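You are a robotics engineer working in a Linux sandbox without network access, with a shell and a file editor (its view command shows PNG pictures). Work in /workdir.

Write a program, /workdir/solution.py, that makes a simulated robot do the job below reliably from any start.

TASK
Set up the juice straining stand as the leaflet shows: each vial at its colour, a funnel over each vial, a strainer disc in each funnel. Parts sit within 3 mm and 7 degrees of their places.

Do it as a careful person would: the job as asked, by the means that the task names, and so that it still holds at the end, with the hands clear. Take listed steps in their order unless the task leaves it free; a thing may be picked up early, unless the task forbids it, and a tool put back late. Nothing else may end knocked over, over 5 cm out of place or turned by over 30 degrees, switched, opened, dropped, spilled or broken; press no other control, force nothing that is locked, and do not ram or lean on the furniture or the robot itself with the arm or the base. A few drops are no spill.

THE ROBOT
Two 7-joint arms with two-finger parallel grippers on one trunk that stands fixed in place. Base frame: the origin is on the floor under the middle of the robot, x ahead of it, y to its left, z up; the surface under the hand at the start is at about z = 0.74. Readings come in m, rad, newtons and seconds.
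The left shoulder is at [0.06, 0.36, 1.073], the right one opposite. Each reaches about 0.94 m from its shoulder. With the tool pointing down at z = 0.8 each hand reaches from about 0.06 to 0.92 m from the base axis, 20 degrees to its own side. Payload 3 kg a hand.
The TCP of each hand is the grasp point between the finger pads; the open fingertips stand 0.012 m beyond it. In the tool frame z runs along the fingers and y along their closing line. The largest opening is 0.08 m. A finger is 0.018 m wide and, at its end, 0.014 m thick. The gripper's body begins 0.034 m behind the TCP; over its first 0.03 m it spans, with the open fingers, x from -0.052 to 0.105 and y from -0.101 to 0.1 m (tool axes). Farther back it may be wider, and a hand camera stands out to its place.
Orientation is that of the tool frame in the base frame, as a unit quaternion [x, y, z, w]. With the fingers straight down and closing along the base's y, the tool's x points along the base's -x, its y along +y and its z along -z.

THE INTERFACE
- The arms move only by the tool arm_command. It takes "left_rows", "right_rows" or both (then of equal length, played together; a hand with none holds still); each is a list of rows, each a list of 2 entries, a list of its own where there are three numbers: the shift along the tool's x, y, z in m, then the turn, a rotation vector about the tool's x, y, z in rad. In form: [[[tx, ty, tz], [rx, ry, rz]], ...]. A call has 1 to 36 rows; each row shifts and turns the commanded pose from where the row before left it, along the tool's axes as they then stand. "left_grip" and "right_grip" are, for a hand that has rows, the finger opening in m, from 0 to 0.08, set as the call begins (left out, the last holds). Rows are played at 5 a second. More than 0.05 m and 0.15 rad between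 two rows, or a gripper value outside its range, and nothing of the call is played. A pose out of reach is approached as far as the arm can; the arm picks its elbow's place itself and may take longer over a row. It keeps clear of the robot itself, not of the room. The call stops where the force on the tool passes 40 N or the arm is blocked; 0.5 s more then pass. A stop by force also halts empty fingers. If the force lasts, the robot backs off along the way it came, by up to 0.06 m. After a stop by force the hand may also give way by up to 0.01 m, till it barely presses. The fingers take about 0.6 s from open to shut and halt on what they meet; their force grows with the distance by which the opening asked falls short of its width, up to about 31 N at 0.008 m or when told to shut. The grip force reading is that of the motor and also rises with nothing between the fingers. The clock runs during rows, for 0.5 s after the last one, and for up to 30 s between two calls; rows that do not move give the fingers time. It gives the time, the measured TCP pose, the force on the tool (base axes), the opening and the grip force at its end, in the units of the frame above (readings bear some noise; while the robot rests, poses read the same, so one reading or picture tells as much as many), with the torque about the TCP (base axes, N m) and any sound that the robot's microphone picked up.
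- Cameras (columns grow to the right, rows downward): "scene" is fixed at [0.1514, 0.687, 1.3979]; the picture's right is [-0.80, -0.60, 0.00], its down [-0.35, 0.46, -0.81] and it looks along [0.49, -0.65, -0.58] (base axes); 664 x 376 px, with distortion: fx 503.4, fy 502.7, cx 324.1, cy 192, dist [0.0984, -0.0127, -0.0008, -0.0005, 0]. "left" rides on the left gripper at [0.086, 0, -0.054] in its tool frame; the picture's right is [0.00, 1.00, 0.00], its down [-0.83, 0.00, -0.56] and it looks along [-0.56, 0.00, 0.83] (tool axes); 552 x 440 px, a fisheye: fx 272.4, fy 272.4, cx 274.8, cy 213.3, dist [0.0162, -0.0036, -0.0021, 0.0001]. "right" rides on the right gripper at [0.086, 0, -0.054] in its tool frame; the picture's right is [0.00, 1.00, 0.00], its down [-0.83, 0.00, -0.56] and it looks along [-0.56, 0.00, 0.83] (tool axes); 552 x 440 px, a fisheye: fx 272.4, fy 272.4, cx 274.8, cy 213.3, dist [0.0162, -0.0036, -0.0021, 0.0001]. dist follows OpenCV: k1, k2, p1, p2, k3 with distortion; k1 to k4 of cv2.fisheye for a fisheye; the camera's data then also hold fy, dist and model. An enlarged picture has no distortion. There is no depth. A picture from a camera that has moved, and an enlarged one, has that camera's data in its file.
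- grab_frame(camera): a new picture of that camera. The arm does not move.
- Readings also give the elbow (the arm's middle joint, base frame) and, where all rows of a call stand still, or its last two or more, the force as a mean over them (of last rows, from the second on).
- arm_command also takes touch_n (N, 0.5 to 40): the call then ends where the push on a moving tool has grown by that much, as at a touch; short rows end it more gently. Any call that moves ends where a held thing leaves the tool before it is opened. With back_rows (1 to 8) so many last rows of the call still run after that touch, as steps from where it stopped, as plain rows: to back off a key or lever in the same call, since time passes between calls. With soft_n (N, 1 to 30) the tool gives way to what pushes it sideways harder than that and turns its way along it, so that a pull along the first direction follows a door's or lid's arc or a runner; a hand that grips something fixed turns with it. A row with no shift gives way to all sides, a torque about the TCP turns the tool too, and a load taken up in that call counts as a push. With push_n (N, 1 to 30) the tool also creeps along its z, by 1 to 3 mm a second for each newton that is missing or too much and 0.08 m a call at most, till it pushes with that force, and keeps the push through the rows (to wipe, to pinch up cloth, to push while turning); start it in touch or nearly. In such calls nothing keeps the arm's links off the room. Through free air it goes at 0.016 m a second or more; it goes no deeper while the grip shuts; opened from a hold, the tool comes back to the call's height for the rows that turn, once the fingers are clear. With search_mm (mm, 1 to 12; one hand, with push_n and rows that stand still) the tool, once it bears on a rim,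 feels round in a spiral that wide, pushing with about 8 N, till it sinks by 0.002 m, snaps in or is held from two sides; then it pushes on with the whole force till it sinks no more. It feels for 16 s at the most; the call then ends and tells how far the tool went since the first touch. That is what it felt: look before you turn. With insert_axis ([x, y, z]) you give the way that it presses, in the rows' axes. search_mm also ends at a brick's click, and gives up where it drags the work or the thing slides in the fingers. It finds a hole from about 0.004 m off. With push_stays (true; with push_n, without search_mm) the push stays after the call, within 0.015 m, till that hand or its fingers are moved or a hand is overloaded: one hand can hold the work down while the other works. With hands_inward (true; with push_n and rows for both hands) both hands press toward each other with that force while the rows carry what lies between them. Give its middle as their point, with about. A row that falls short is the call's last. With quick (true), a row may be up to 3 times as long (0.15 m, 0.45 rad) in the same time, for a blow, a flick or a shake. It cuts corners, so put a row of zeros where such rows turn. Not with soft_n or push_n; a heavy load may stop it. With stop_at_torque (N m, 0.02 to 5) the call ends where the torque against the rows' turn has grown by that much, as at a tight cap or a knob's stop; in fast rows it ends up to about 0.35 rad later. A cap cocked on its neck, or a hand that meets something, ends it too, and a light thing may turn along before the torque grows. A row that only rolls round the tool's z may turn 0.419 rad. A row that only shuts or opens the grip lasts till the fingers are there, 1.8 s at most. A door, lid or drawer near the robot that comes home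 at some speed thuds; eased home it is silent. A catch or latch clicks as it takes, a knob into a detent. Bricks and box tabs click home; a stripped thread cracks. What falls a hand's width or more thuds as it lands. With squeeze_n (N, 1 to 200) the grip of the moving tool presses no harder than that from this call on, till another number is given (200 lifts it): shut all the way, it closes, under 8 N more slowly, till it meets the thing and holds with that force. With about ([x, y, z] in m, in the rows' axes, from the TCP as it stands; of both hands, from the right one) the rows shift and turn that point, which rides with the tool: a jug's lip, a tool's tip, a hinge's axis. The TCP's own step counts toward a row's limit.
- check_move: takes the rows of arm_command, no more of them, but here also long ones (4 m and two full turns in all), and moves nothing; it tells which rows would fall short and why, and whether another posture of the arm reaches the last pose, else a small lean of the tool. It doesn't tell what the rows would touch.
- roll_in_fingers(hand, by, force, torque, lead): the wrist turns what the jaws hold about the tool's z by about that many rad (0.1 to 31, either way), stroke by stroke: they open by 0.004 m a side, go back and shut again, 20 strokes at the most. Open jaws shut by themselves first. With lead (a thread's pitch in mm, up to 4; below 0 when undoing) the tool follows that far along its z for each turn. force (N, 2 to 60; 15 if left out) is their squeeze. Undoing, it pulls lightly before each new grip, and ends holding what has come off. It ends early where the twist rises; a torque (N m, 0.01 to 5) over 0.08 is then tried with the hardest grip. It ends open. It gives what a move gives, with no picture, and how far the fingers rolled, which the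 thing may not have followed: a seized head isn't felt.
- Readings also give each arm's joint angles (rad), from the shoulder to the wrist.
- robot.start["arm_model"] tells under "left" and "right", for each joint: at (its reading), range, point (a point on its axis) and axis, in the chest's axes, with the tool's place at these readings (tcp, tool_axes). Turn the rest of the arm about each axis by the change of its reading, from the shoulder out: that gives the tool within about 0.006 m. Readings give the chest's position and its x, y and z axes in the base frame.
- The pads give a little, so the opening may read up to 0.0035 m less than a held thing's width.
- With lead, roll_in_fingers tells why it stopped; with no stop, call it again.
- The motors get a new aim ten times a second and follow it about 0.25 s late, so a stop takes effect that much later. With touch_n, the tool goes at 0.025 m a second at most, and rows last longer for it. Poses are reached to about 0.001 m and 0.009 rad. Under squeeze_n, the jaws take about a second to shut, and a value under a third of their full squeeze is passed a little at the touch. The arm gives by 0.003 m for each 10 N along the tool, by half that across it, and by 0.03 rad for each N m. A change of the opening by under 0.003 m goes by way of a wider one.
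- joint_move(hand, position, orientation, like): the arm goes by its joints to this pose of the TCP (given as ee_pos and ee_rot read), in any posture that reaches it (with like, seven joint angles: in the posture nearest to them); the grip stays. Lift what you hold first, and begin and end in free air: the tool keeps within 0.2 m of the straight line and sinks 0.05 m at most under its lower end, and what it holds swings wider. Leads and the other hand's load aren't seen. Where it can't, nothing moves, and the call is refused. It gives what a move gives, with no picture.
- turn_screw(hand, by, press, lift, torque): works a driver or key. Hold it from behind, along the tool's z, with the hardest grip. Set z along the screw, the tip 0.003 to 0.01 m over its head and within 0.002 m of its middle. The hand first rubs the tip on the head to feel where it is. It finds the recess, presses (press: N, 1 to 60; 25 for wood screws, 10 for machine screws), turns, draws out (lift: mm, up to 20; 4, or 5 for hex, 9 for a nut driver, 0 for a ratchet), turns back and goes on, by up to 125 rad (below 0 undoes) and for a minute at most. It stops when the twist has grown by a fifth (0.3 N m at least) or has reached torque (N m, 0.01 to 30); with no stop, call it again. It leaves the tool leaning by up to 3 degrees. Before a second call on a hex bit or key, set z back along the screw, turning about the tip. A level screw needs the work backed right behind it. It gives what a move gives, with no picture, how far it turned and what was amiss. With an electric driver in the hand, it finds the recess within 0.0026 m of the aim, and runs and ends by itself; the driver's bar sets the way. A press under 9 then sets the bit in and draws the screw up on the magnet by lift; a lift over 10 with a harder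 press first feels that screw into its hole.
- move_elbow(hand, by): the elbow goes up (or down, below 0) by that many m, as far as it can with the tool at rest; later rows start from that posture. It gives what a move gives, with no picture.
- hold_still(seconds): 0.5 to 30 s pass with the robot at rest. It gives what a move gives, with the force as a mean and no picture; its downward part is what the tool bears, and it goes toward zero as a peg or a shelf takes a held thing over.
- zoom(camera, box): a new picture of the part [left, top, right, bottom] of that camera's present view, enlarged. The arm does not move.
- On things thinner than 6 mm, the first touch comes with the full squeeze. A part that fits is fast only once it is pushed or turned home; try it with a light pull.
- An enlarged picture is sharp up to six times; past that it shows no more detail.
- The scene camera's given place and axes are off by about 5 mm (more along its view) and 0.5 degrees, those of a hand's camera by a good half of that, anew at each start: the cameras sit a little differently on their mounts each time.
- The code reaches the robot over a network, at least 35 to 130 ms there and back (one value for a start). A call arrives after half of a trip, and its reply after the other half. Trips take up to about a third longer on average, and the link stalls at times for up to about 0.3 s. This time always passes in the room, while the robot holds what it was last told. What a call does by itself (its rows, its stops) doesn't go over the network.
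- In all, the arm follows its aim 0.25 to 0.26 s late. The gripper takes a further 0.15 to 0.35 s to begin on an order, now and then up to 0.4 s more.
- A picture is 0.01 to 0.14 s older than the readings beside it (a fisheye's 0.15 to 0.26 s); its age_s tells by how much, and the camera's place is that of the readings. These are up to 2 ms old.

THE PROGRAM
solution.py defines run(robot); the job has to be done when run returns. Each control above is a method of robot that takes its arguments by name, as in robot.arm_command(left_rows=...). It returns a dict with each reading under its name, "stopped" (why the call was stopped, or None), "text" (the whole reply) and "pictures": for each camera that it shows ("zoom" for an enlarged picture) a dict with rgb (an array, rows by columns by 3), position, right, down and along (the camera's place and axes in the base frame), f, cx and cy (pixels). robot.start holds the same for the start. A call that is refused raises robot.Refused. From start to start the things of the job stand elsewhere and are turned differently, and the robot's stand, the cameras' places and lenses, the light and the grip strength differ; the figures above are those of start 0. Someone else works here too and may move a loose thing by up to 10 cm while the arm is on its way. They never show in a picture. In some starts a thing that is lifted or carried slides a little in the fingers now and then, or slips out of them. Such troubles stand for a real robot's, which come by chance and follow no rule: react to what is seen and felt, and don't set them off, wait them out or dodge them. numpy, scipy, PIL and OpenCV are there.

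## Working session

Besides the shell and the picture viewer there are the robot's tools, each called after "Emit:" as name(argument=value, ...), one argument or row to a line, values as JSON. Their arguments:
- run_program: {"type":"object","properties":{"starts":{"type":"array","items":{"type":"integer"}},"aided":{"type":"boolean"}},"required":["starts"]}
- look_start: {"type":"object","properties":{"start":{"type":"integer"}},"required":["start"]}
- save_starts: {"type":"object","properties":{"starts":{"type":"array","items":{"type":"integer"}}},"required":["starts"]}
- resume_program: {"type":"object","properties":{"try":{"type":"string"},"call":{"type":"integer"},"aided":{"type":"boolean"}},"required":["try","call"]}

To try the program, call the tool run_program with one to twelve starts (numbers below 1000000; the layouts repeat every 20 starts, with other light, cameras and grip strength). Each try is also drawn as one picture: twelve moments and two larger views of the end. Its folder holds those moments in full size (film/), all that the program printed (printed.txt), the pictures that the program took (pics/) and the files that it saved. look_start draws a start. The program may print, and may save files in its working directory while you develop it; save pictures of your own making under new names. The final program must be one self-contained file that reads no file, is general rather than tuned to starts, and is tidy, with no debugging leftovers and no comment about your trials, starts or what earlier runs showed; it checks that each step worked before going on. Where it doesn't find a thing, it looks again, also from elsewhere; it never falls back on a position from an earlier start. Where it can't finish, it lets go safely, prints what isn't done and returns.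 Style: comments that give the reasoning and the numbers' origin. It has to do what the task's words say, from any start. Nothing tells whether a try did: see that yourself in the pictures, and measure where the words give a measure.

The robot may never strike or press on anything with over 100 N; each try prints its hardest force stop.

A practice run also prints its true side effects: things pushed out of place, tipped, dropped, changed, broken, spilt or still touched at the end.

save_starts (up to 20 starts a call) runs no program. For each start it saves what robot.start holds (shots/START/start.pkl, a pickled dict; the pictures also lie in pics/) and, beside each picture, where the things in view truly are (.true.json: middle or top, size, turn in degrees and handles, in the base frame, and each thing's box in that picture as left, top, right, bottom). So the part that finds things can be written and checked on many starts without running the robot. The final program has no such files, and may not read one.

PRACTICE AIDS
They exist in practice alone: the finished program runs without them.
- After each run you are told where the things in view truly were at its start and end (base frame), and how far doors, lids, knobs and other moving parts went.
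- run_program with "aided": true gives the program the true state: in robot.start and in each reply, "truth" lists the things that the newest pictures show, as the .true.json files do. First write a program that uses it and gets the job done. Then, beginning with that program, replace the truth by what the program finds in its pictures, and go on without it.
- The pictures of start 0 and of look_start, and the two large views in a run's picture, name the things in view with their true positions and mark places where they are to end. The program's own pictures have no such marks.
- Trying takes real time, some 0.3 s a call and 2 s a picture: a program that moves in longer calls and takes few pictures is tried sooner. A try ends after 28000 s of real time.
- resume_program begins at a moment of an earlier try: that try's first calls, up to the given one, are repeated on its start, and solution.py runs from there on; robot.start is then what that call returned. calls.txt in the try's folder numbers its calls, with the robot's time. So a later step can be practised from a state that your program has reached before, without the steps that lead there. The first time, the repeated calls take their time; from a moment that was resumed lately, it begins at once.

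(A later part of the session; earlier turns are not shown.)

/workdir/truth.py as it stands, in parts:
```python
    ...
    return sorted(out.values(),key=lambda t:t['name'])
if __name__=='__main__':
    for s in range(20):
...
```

View /workdir/view/all1.png

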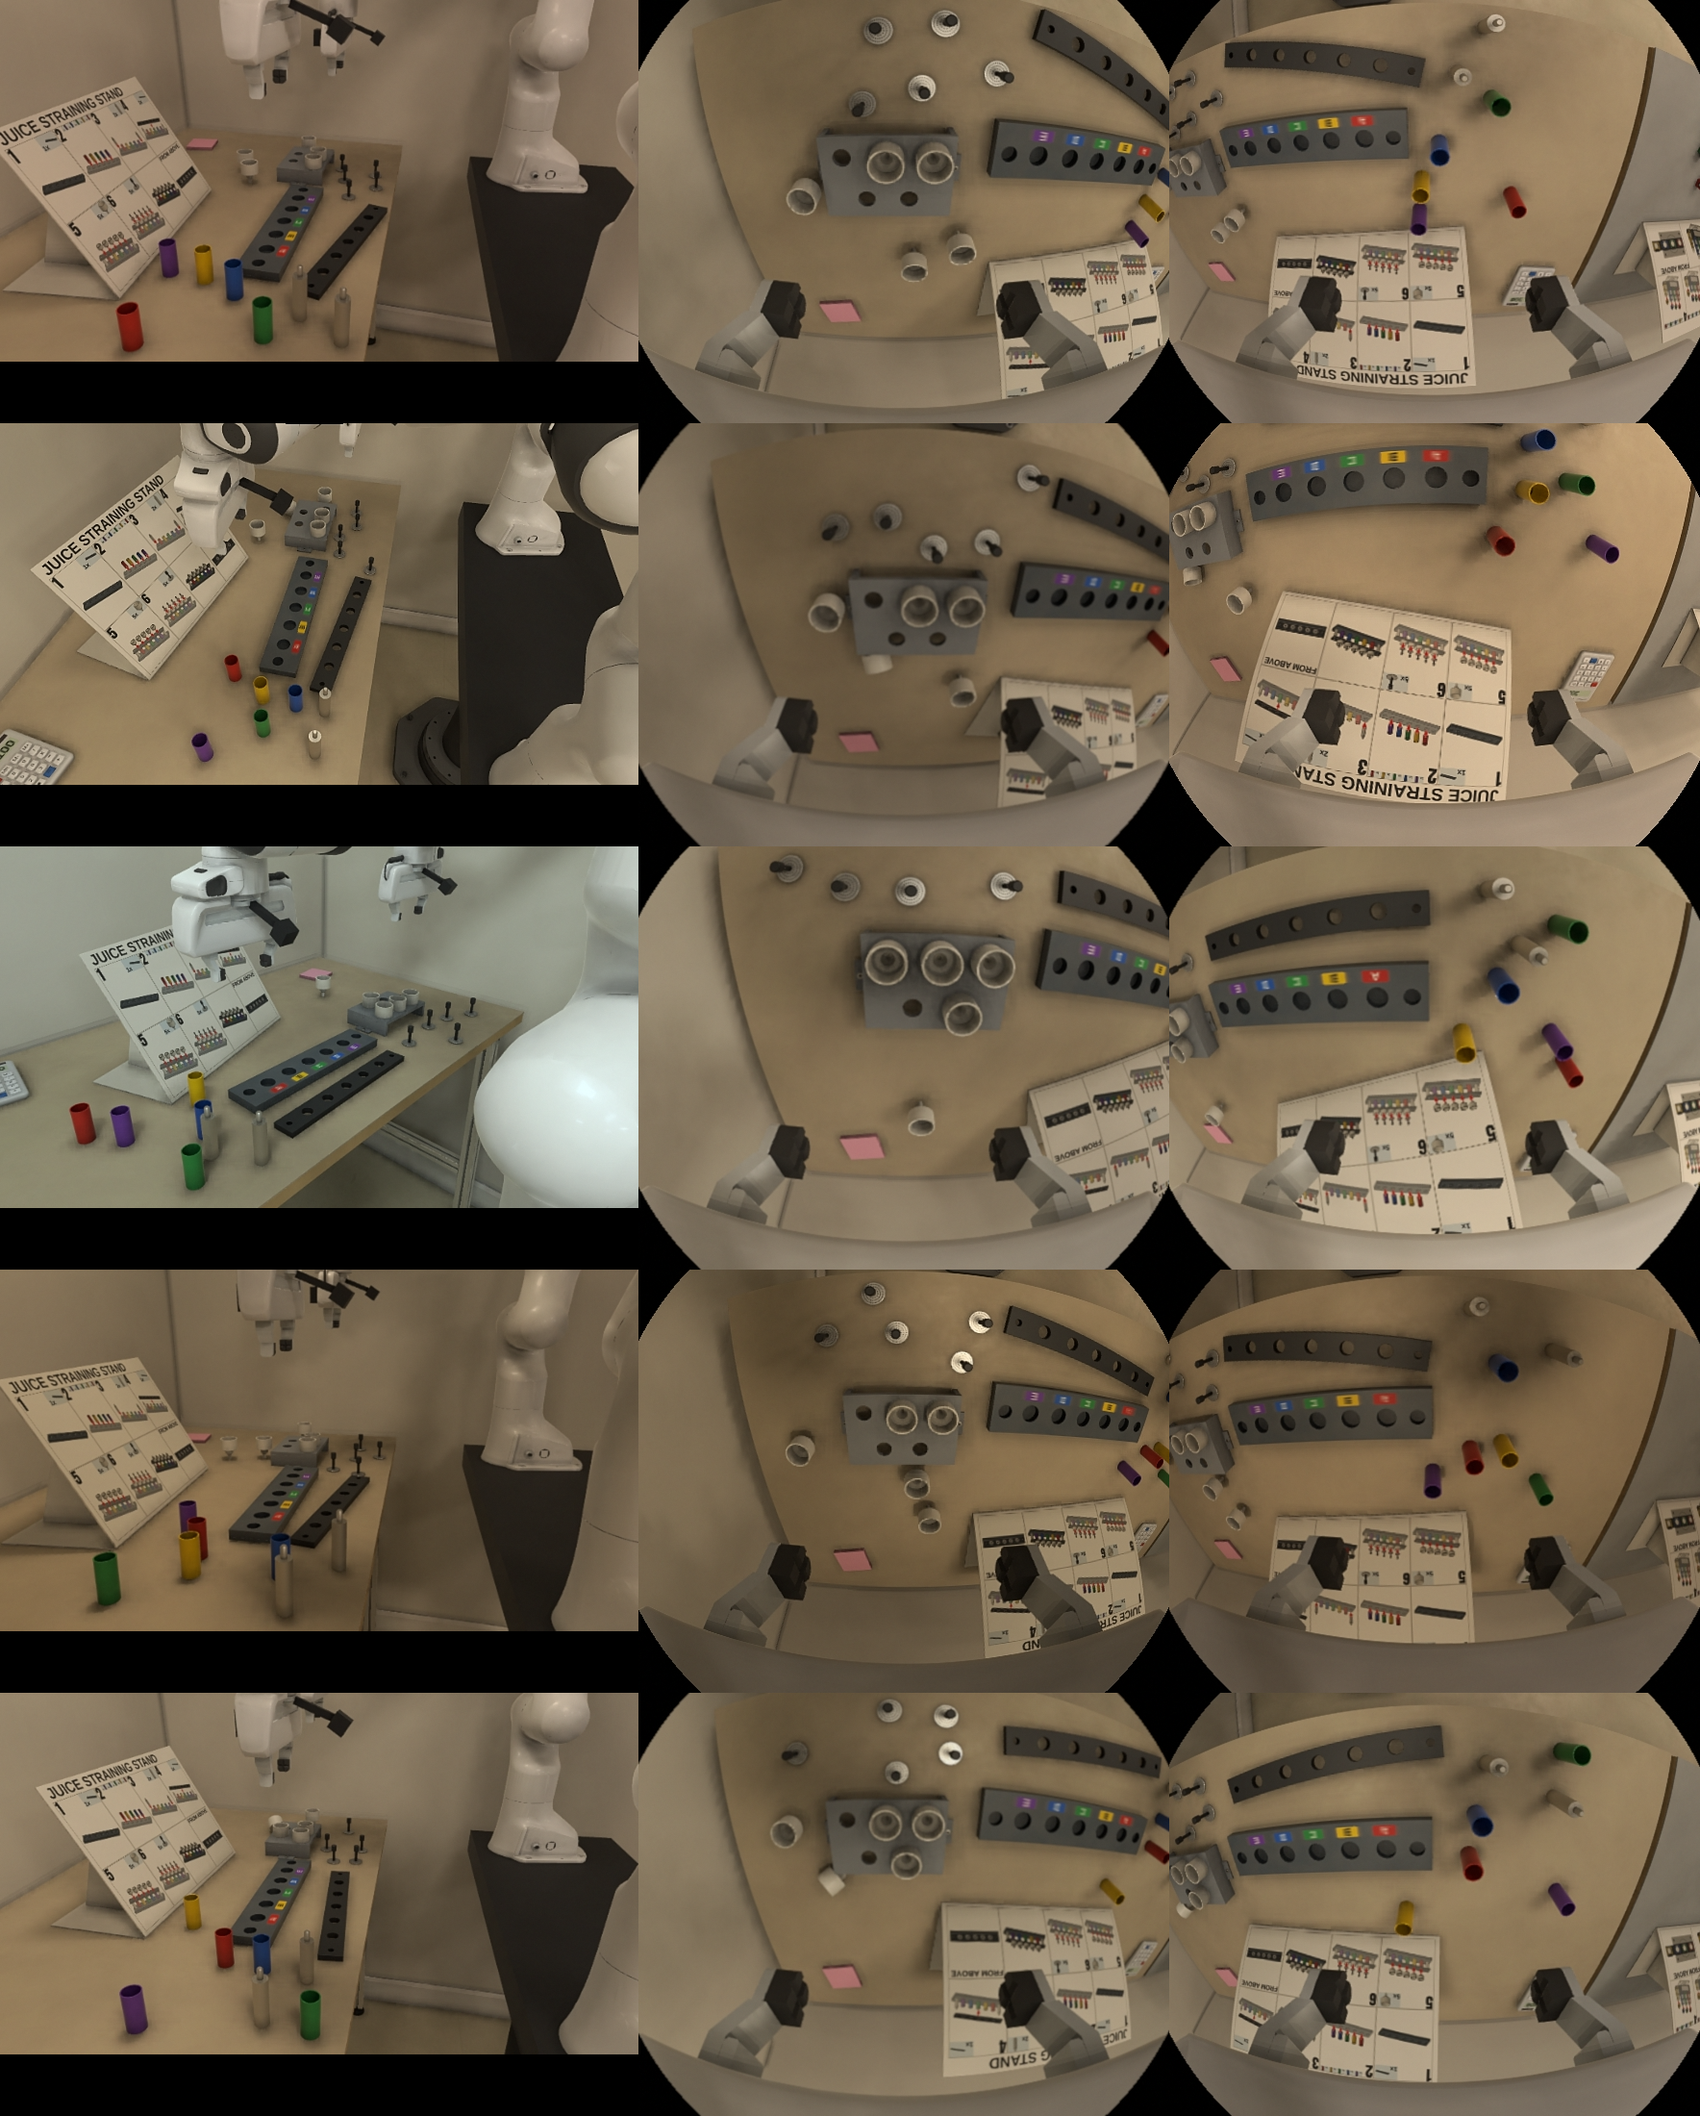

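View /workdir/view/all2.png

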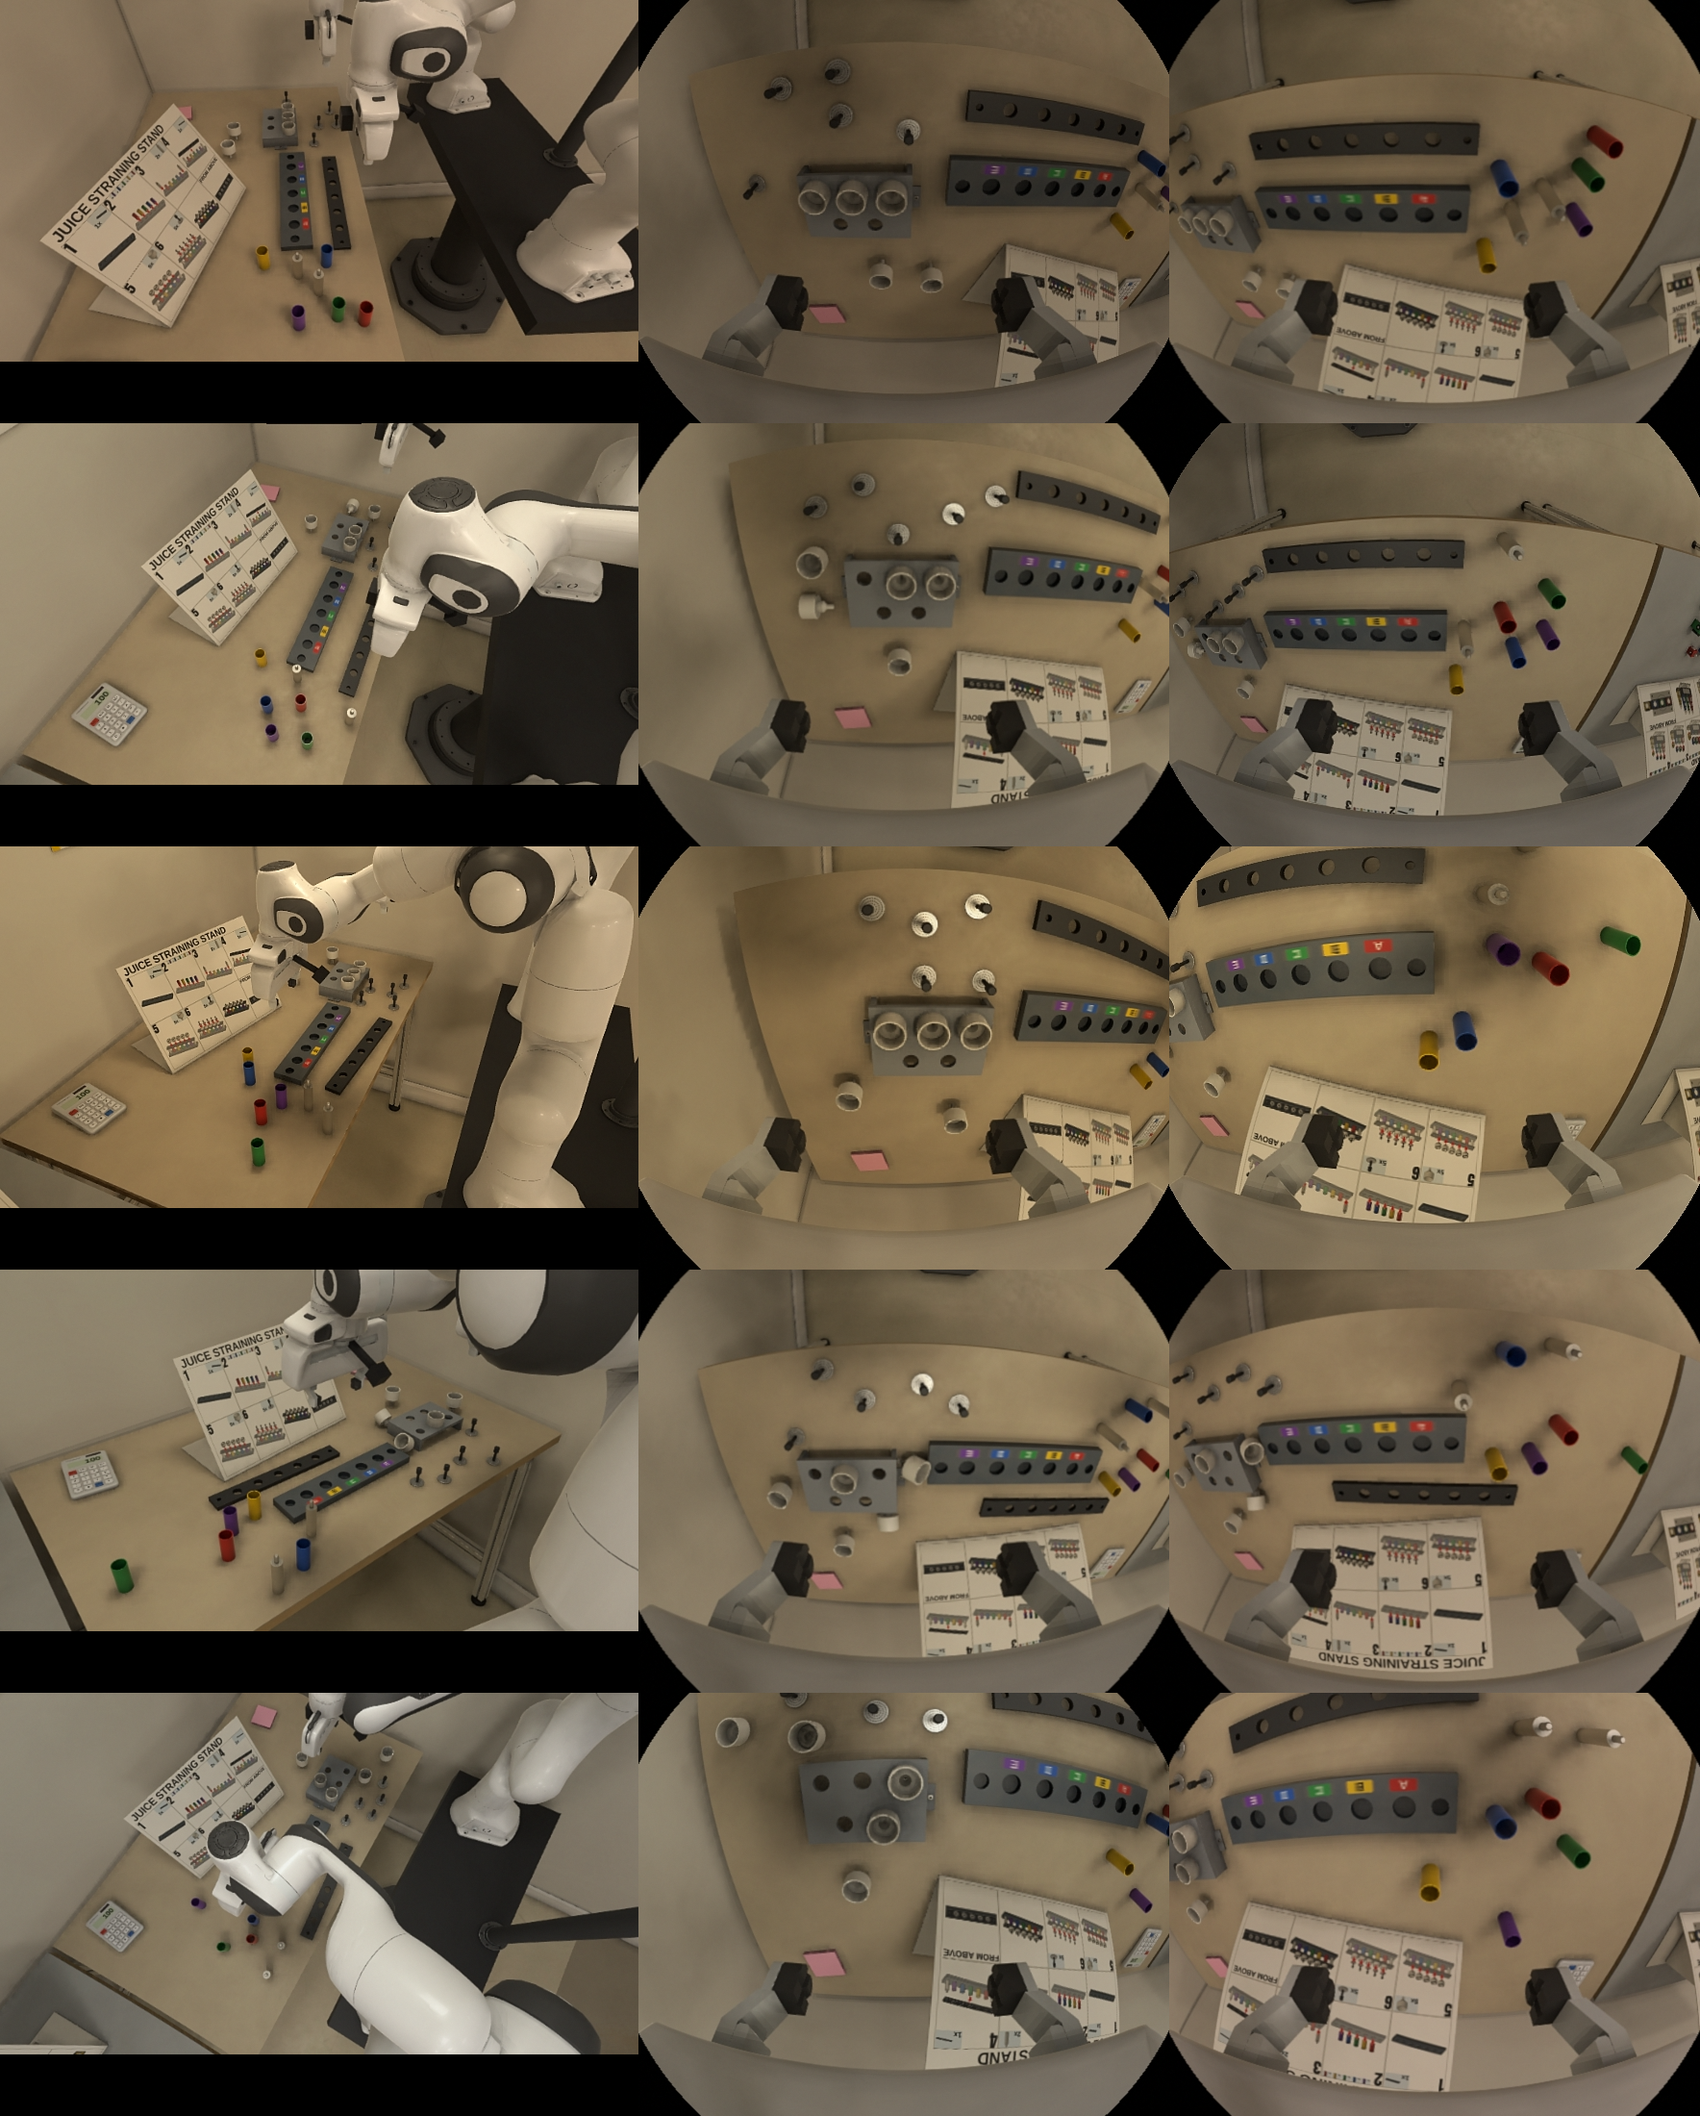

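View /workdir/view/all3.png

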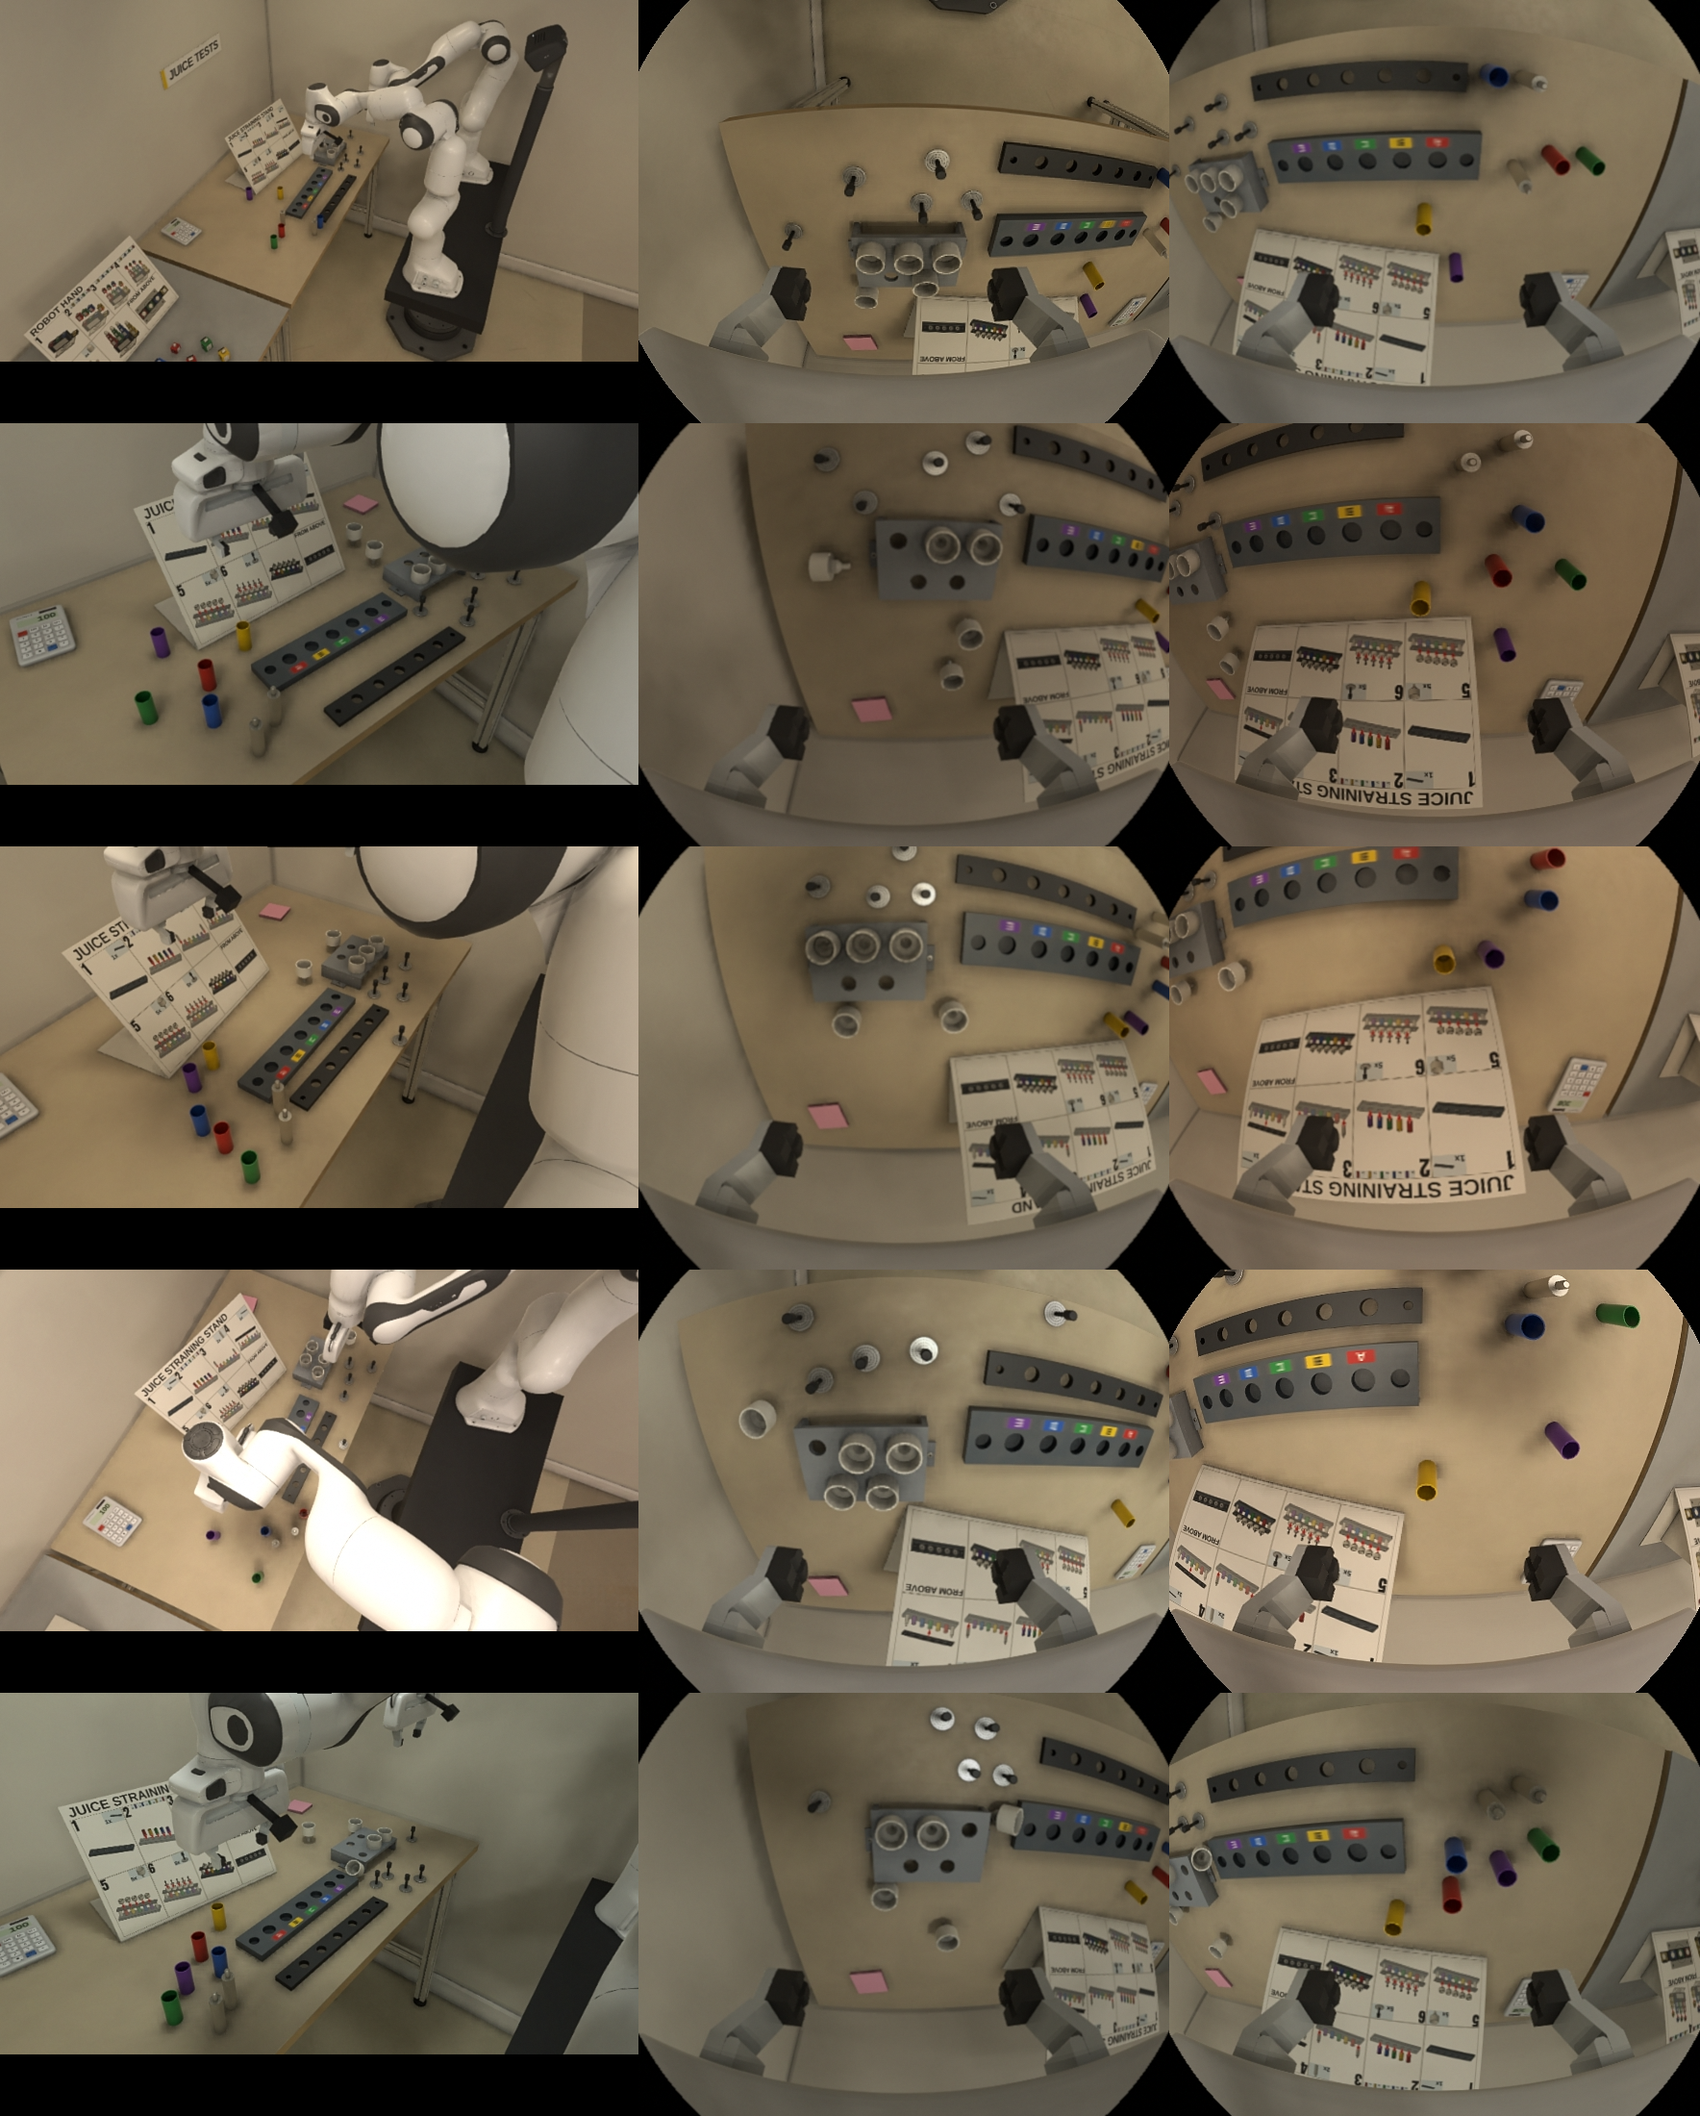

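```bash
cd /workdir; cat > solution.py <<'E'
import numpy as np, time, pickle
from scipy.spatial.transform import Rotation as Rot
def run(robot):
    print([m for m in dir(robot) if not m.startswith('_')])
    t=time.time()
    r=robot.zoom(camera='scene',box=[40,20,280,230]); print(time.time()-t); print(r['text']); print({k:(v if k!='rgb' else v.shape) for k,v in r['pictures']['zoom'].items()}, r.keys())
    t=time.time()
    r=robot.arm_command(left_rows=[[[0,0.03,0],[0,0,0]]]*8); print(time.time()-t); print(r['text']); print(r.keys(), r['pictures'].keys())
    t=time.time()
    r=robot.zoom(camera='scene',box=[40,20,300,230]); print(time.time()-t)
    r=robot.zoom(camera='scene',box=[60,50,170,130])
    r=robot.zoom(camera='scene',box=[150,30,260,110])
    r=robot.zoom(camera='scene',box=[100,125,210,205])
    r=robot.zoom(camera='scene',box=[180,85,290,165])
    r=robot.zoom(camera='right',box=[190,240,330,360]); print(r['text']); print({k:(v if k!='rgb' else v.shape) for k,v in r['pictures']['zoom'].items()})
    t=time.time()
    r=robot.grab_frame(camera='right'); print(time.time()-t); print(r['text'])
    t=time.time()
    r=robot.check_move(right_rows=[[[-0.5,0,0],[0,0,0]]]); print(time.time()-t); print(r)
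    t=time.time()
    r=robot.hold_still(seconds=0.5); print(time.time()-t); print(r)
E
```

```text
(no output)
```

Emit:
run_program(
  starts=[0],
)

```text
start 0: the program ran to its end; ended at 4 s after 11 calls; force stops 0; side effects: none; picture: runs/003_start0/film.png
truly, at the start (base frame, m): pillar middle [0.595, 0.239, 0.786], turned -103.0 degrees; pillar middle [0.653, 0.388, 0.786], turned -118.0 degrees; bridge bar middle [0.842, 0.195, 0.746], turned -89.0 degrees; red vial middle [0.72, 0.383, 0.771], turned -176.0 degrees; filter funnel middle [0.713, -0.161, 0.761], turned 13.0 degrees; strainer disc middle [0.603, -0.134, 0.762], turned -91.0 degrees; yellow vial middle [0.696, 0.309, 0.771], turned -106.0 degrees; filter funnel middle [0.71, -0.27, 0.778], turned -90.0 degrees; strainer disc middle [0.539, -0.137, 0.762], turned -89.0 degrees; green vial middle [0.757, 0.45, 0.771], turned -66.0 degrees; filter funnel middle [0.74, -0.38, 0.768], turned 29.0 degrees; strainer disc middle [0.657, -0.439, 0.762], turned -2.0 degrees; blue vial middle [0.647, 0.261, 0.771], turned -93.0 degrees; filter funnel middle [0.77, -0.242, 0.778], turned -90.0 degrees; strainer disc middle [0.618, -0.205, 0.762], turned -41.0 degrees; purple vial middle [0.925, 0.346, 0.771], turned 89.0 degrees
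truly, at the end (base frame, m): pillar middle [0.595, 0.239, 0.786], turned -103.0 degrees; pillar middle [0.653, 0.388, 0.786], turned -118.0 degrees; bridge bar middle [0.842, 0.195, 0.746], turned -89.0 degrees; red vial middle [0.72, 0.383, 0.771], turned -176.0 degrees; filter funnel middle [0.713, -0.161, 0.761], turned 13.0 degrees; strainer disc middle [0.603, -0.134, 0.762], turned -91.0 degrees; yellow vial middle [0.696, 0.309, 0.771], turned -106.0 degrees; filter funnel middle [0.71, -0.27, 0.778], turned -90.0 degrees; strainer disc middle [0.539, -0.137, 0.762], turned -89.0 degrees; green vial middle [0.757, 0.45, 0.771], turned -66.0 degrees; filter funnel middle [0.74, -0.38, 0.768], turned 29.0 degrees; strainer disc middle [0.657, -0.439, 0.762], turned -2.0 degrees; blue vial middle [0.647, 0.261, 0.771], turned -93.0 degrees; filter funnel middle [0.77, -0.242, 0.778], turned -90.0 degrees; strainer disc middle [0.618, -0.205, 0.762], turned -41.0 degrees; purple vial middle [0.925, 0.346, 0.771], turned 89.0 degrees
']) dict_keys([])
1.530320405960083
3.48 times; it has an f, cx and cy of its own
{'position': array([ 0.4061, -0.1868,  1.0555]), 'right': array([ 3.e-04,  1.e+00, -5.e-04]), 'down': array([ 8.268e-01, -1.000e-04,  5.625e-01]), 'along': array([ 5.625e-01, -6.000e-04, -8.268e-01]), 'f': 946.6, 'cx': 336.8, 'cy': -62.3, 'age_s': 0.22, 'rgb': (552, 552, 3)}
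2.2386550903320312
taken
0.774958610534668
{'stopped': None, 'text': 'right hand would fall short: row 1 (row 1: the arm is stretched; short by 0.158 m and 0.0 rad; no clear posture reaches the last pose from here)', 'right hand would fall short': 'row 1 (row 1: the arm is stretched; short by 0.158 m and 0.0 rad; no clear posture reaches the last pose from here)', 'pictures': {}}
0.9911346435546875
{'stopped': None, 'text': 'time_s: 3.8\nleft_ee_pos: [0.5411, 0.4562, 1.0226]\nleft_ee_rot: [0.0, 1.0, 0.0, 0.0]\nleft_wrist_force: [0.1, -0.5, -0.3]\nleft_mean force: [0.29, -0.05, 0.05]\nleft_ft_torque: [0.03, -0.02, -0.02]\nleft_gripper_width: 0.0802\nleft_finger_force: 0.1\nleft_joint angles: [-0.016, -0.112, -0.18, 2.332, -0.024, 0.922, -0.178]\nleft_elbow: [0.1035, 0.3752, 1.396]\nright_ee_pos: [0.4921, -0.1874, 1.0011]\nright_ee_rot: [0.0, 1.0, 0.0, 0.0]\nright_wrist_force: [0.6, -0.4, -0.3]\nright_mean force: [0.05, 0.23, 0.21]\nright_ft_torque: [0.01, -0.01, -0.02]\nright_gripper_width: 0.0799\nright_finger_force: 0.0\nright_joint angles: [0.274, -0.154, 0.105, 2.44, 0.021, 0.855, 0.365]\nright_elbow: [0.0896, -0.3433, 1.3979]\nchest position: [0.0002, -0.0001, 1.073]\nchest axes: [[1.0, 0.0, 0.0], [0.0, 1.0, 0.0], [0.0, 0.0, 1.0]]', 'time_s': 3.8, 'left_ee_pos': [0.5411, 0.4562, 1.0226], 'left_ee_rot': [0.0, 1.0, 0.0, 0.0], 'left_wrist_force': [0.1, -0.5, -0.3], 'left_mean force': [0.29, -0.05, 0.05], 'left_ft_torque': [0.03, -0.02, -0.02], 'left_gripper_width': 0.0802, 'left_finger_force': 0.1, 'left_joint angles': [-0.016, -0.112, -0.18, 2.332, -0.024, 0.922, -0.178], 'left_elbow': [0.1035, 0.3752, 1.396], 'right_ee_pos': [0.4921, -0.1874, 1.0011], 'right_ee_rot': [0.0, 1.0, 0.0, 0.0], 'right_wrist_force': [0.6, -0.4, -0.3], 'right_mean force': [0.05, 0.23, 0.21],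 'right_ft_torque': [0.01, -0.01, -0.02], 'right_gripper_width': 0.0799, 'right_finger_force': 0.0, 'right_joint angles': [0.274, -0.154, 0.105, 2.44, 0.021, 0.855, 0.365], 'right_elbow': [0.0896, -0.3433, 1.3979], 'chest position': [0.0002, -0.0001, 1.073], 'chest axes': [[1.0, 0.0, 0.0], [0.0, 1.0, 0.0], [0.0, 0.0, 1.0]], 'pictures': {}}
```

```bash
cd /workdir/runs/003_start0; ls . pics film; cat calls.txt; cut -c1-600 printed.txt | head -50
```

```text
.:
calls.txt
film
film.png
pics
printed.txt
solution.py

film:
00_0s.png
01_0s.png
02_0s.png
03_0s.png
04_0s.png
05_0s.png
06_4s.png
07_4s.png
08_4s.png
09_4s.png
10_4s.png
11_4s.png

pics:
000_left.json
000_left.png
000_right.json
000_right.png
000_scene.json
000_scene.png
001_zoom.json
001_zoom.png
003_zoom.json
003_zoom.png
004_zoom.json
004_zoom.png
005_zoom.json
005_zoom.png
006_zoom.json
006_zoom.png
007_zoom.json
007_zoom.png
008_zoom.json
008_zoom.png
009_right.json
009_right.png
1 0.1 s zoom
2 2.2 s arm_command
3 2.3 s zoom
4 2.4 s zoom
5 2.4 s zoom
6 2.5 s zoom
7 2.6 s zoom
8 2.6 s zoom
9 2.7 s grab_frame
10 2.8 s check_move
11 3.8 s hold_still
['Refused', 'start']
1.9898059368133545
1.81 times; it has an f, cx and cy of its own
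{'position': array([0.1514, 0.687 , 1.3979]), 'right': array([-0.7976, -0.6032,  0.    ]), 'down': array([-0.3504,  0.4634, -0.8139]), 'along': array([ 0.491 , -0.6492, -0.5809]), 'f': 911.0, 'cx': 607.7, 'cy': 307.8, 'age_s': 0.104, 'rgb': (377, 664, 3)} dict_keys(['stopped', 'text', '1.81 times; it has an f, cx and cy of its own', 'pictures'])
2.52500319480896
time_s: 2.2
left_ee_pos: [0.5411, 0.4567, 1.0227]
left_ee_rot: [0.0, 1.0, -0.001, 0.0]
left_wrist_force: [0.0, 0.1, -0.4]
left_ft_torque: [0.02, 0.01, 0.01]
left_gripper_width: 0.0802
left_finger_force: 0.1
left_joint angles: [-0.016, -0.112, -0.182, 2.33, -0.023, 0.922, -0.183]
left_elbow: [0.1059, 0.3763, 1.3933]
right_ee_pos: [0.4921, -0.1876, 1.0011]
right_ee_rot: [0.0, 1.0, 0.0, 0.0]
right_wrist_force: [-0.2, -0.3, 0.6]
right_ft_torque: [-0.03, 0.02, -0.02]
right_gripper_width: 0.0799
right_finger_force: 0.1
right_joint angles: [0.274, -0.154, 0.105, 2.44, 0.021, 0.855, 0.365]
right_elbow: [0.0896, -0.3433, 1.3979]
left joints allow a turn about the tool's z of: [3.491, -2.269]
chest position: [0.0002, -0.0003, 1.073]
chest axes: [[1.0, 0.0, 0.0], [0.0, 1.0, 0.0002], [0.0, -0.0002, 1.0]]
dict_keys(['stopped', 'text', 'time_s', 'left_ee_pos', 'left_ee_rot', 'left_wrist_force', 'left_ft_torque', 'left_gripper_width', 'left_finger_force', 'left_joint angles', 'left_elbow', 'right_ee_pos', 'right_ee_rot', 'right_wrist_force', 'right_ft_torque', 'right_gripper_width', 'right_finger_force', 'right_joint angles', 'right_elbow', "left joints allow a turn about the tool's z of", 'chest position', 'chest axes', 'pictures']) dict_keys([])
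1.530320405960083
3.48 times; it has an f, cx and cy of its own
{'position': array([ 0.4061, -0.1868,  1.0555]), 'right': array([ 3.e-04,  1.e+00, -5.e-04]), 'down': array([ 8.268e-01, -1.000e-04,  5.625e-01]), 'along': array([ 5.625e-01, -6.000e-04, -8.268e-01]), 'f': 946.6, 'cx': 336.8, 'cy': -62.3, 'age_s': 0.22, 'rgb': (552, 552, 3)}
2.2386550903320312
taken
0.774958610534668
{'stopped': None, 'text': 'right hand would fall short: row 1 (row 1: the arm is stretched; short by 0.158 m and 0.0 rad; no clear posture reaches the last pose from here)', 'right hand would fall short': 'row 1 (row 1: the arm is stretched; short by 0.158 m and 0.0 rad; no clear posture reaches the last pose from here)', 'pictures': {}}
0.9911346435546875
{'stopped': None, 'text': 'time_s: 3.8\nleft_ee_pos: [0.5411, 0.4562, 1.0226]\nleft_ee_rot: [0.0, 1.0, 0.0, 0.0]\nleft_wrist_force: [0.1, -0.5, -0.3]\nleft_mean force: [0.29, -0.05, 0.05]\nleft_ft_torque: [0.03, -0.02, -0.02]\nleft_gripper_width: 0.0802\nleft_finger_force: 0.1\nleft_joint angles: [-0.016, -0.112, -0.18, 2.332, -0.024, 0.922, -0.178]\nleft_elbow: [0.1035, 0.3752, 1.396]\nright_ee_pos: [0.4921, -0.1874, 1.0011]\nright_ee_rot: [0.0, 1.0, 0.0, 0.0]\nright_wrist_force: [0.6, -0.4, -0.3]\nright_mean force: [0.05, 0.23, 0.21]\nright_ft_torque: [0.01, -0.01, -0.02]\nright_gripper_widt
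```

```bash
cd /workdir; cat > montage.py <<'E'
import sys,cv2,numpy as np
def montage(files,out,cols=3,w=None,label=True):
    ims=[cv2.imread(f) if isinstance(f,str) else f for f in files]
    if w: ims=[cv2.resize(i,(w,int(i.shape[0]*w/i.shape[1])),interpolation=cv2.INTER_AREA if w<i.shape[1] else cv2.INTER_CUBIC) for i in ims]
    H=max(i.shape[0] for i in ims);W=max(i.shape[1] for i in ims)
    rows=(len(ims)+cols-1)//cols
    o=np.zeros((rows*H,cols*W,3),np.uint8)
    for k,i in enumerate(ims):
        y,x=k//cols*H,k%cols*W
        o[y:y+i.shape[0],x:x+i.shape[1]]=i
        if label: cv2.putText(o,files[k].split('/')[-1][:-4] if isinstance(files[k],str) else str(k),(x+3,y+14),0,0.5,(0,255,255),1)
    cv2.imwrite(out,o)
if __name__=='__main__':
    montage(sys.argv[4:],sys.argv[1],int(sys.argv[2]),int(sys.argv[3]) or None)
E
python3 montage.py view/m.png 2 0 runs/003_start0/pics/00{3,4,5,6,7,8}_zoom.png
```

```text
(no output)
```

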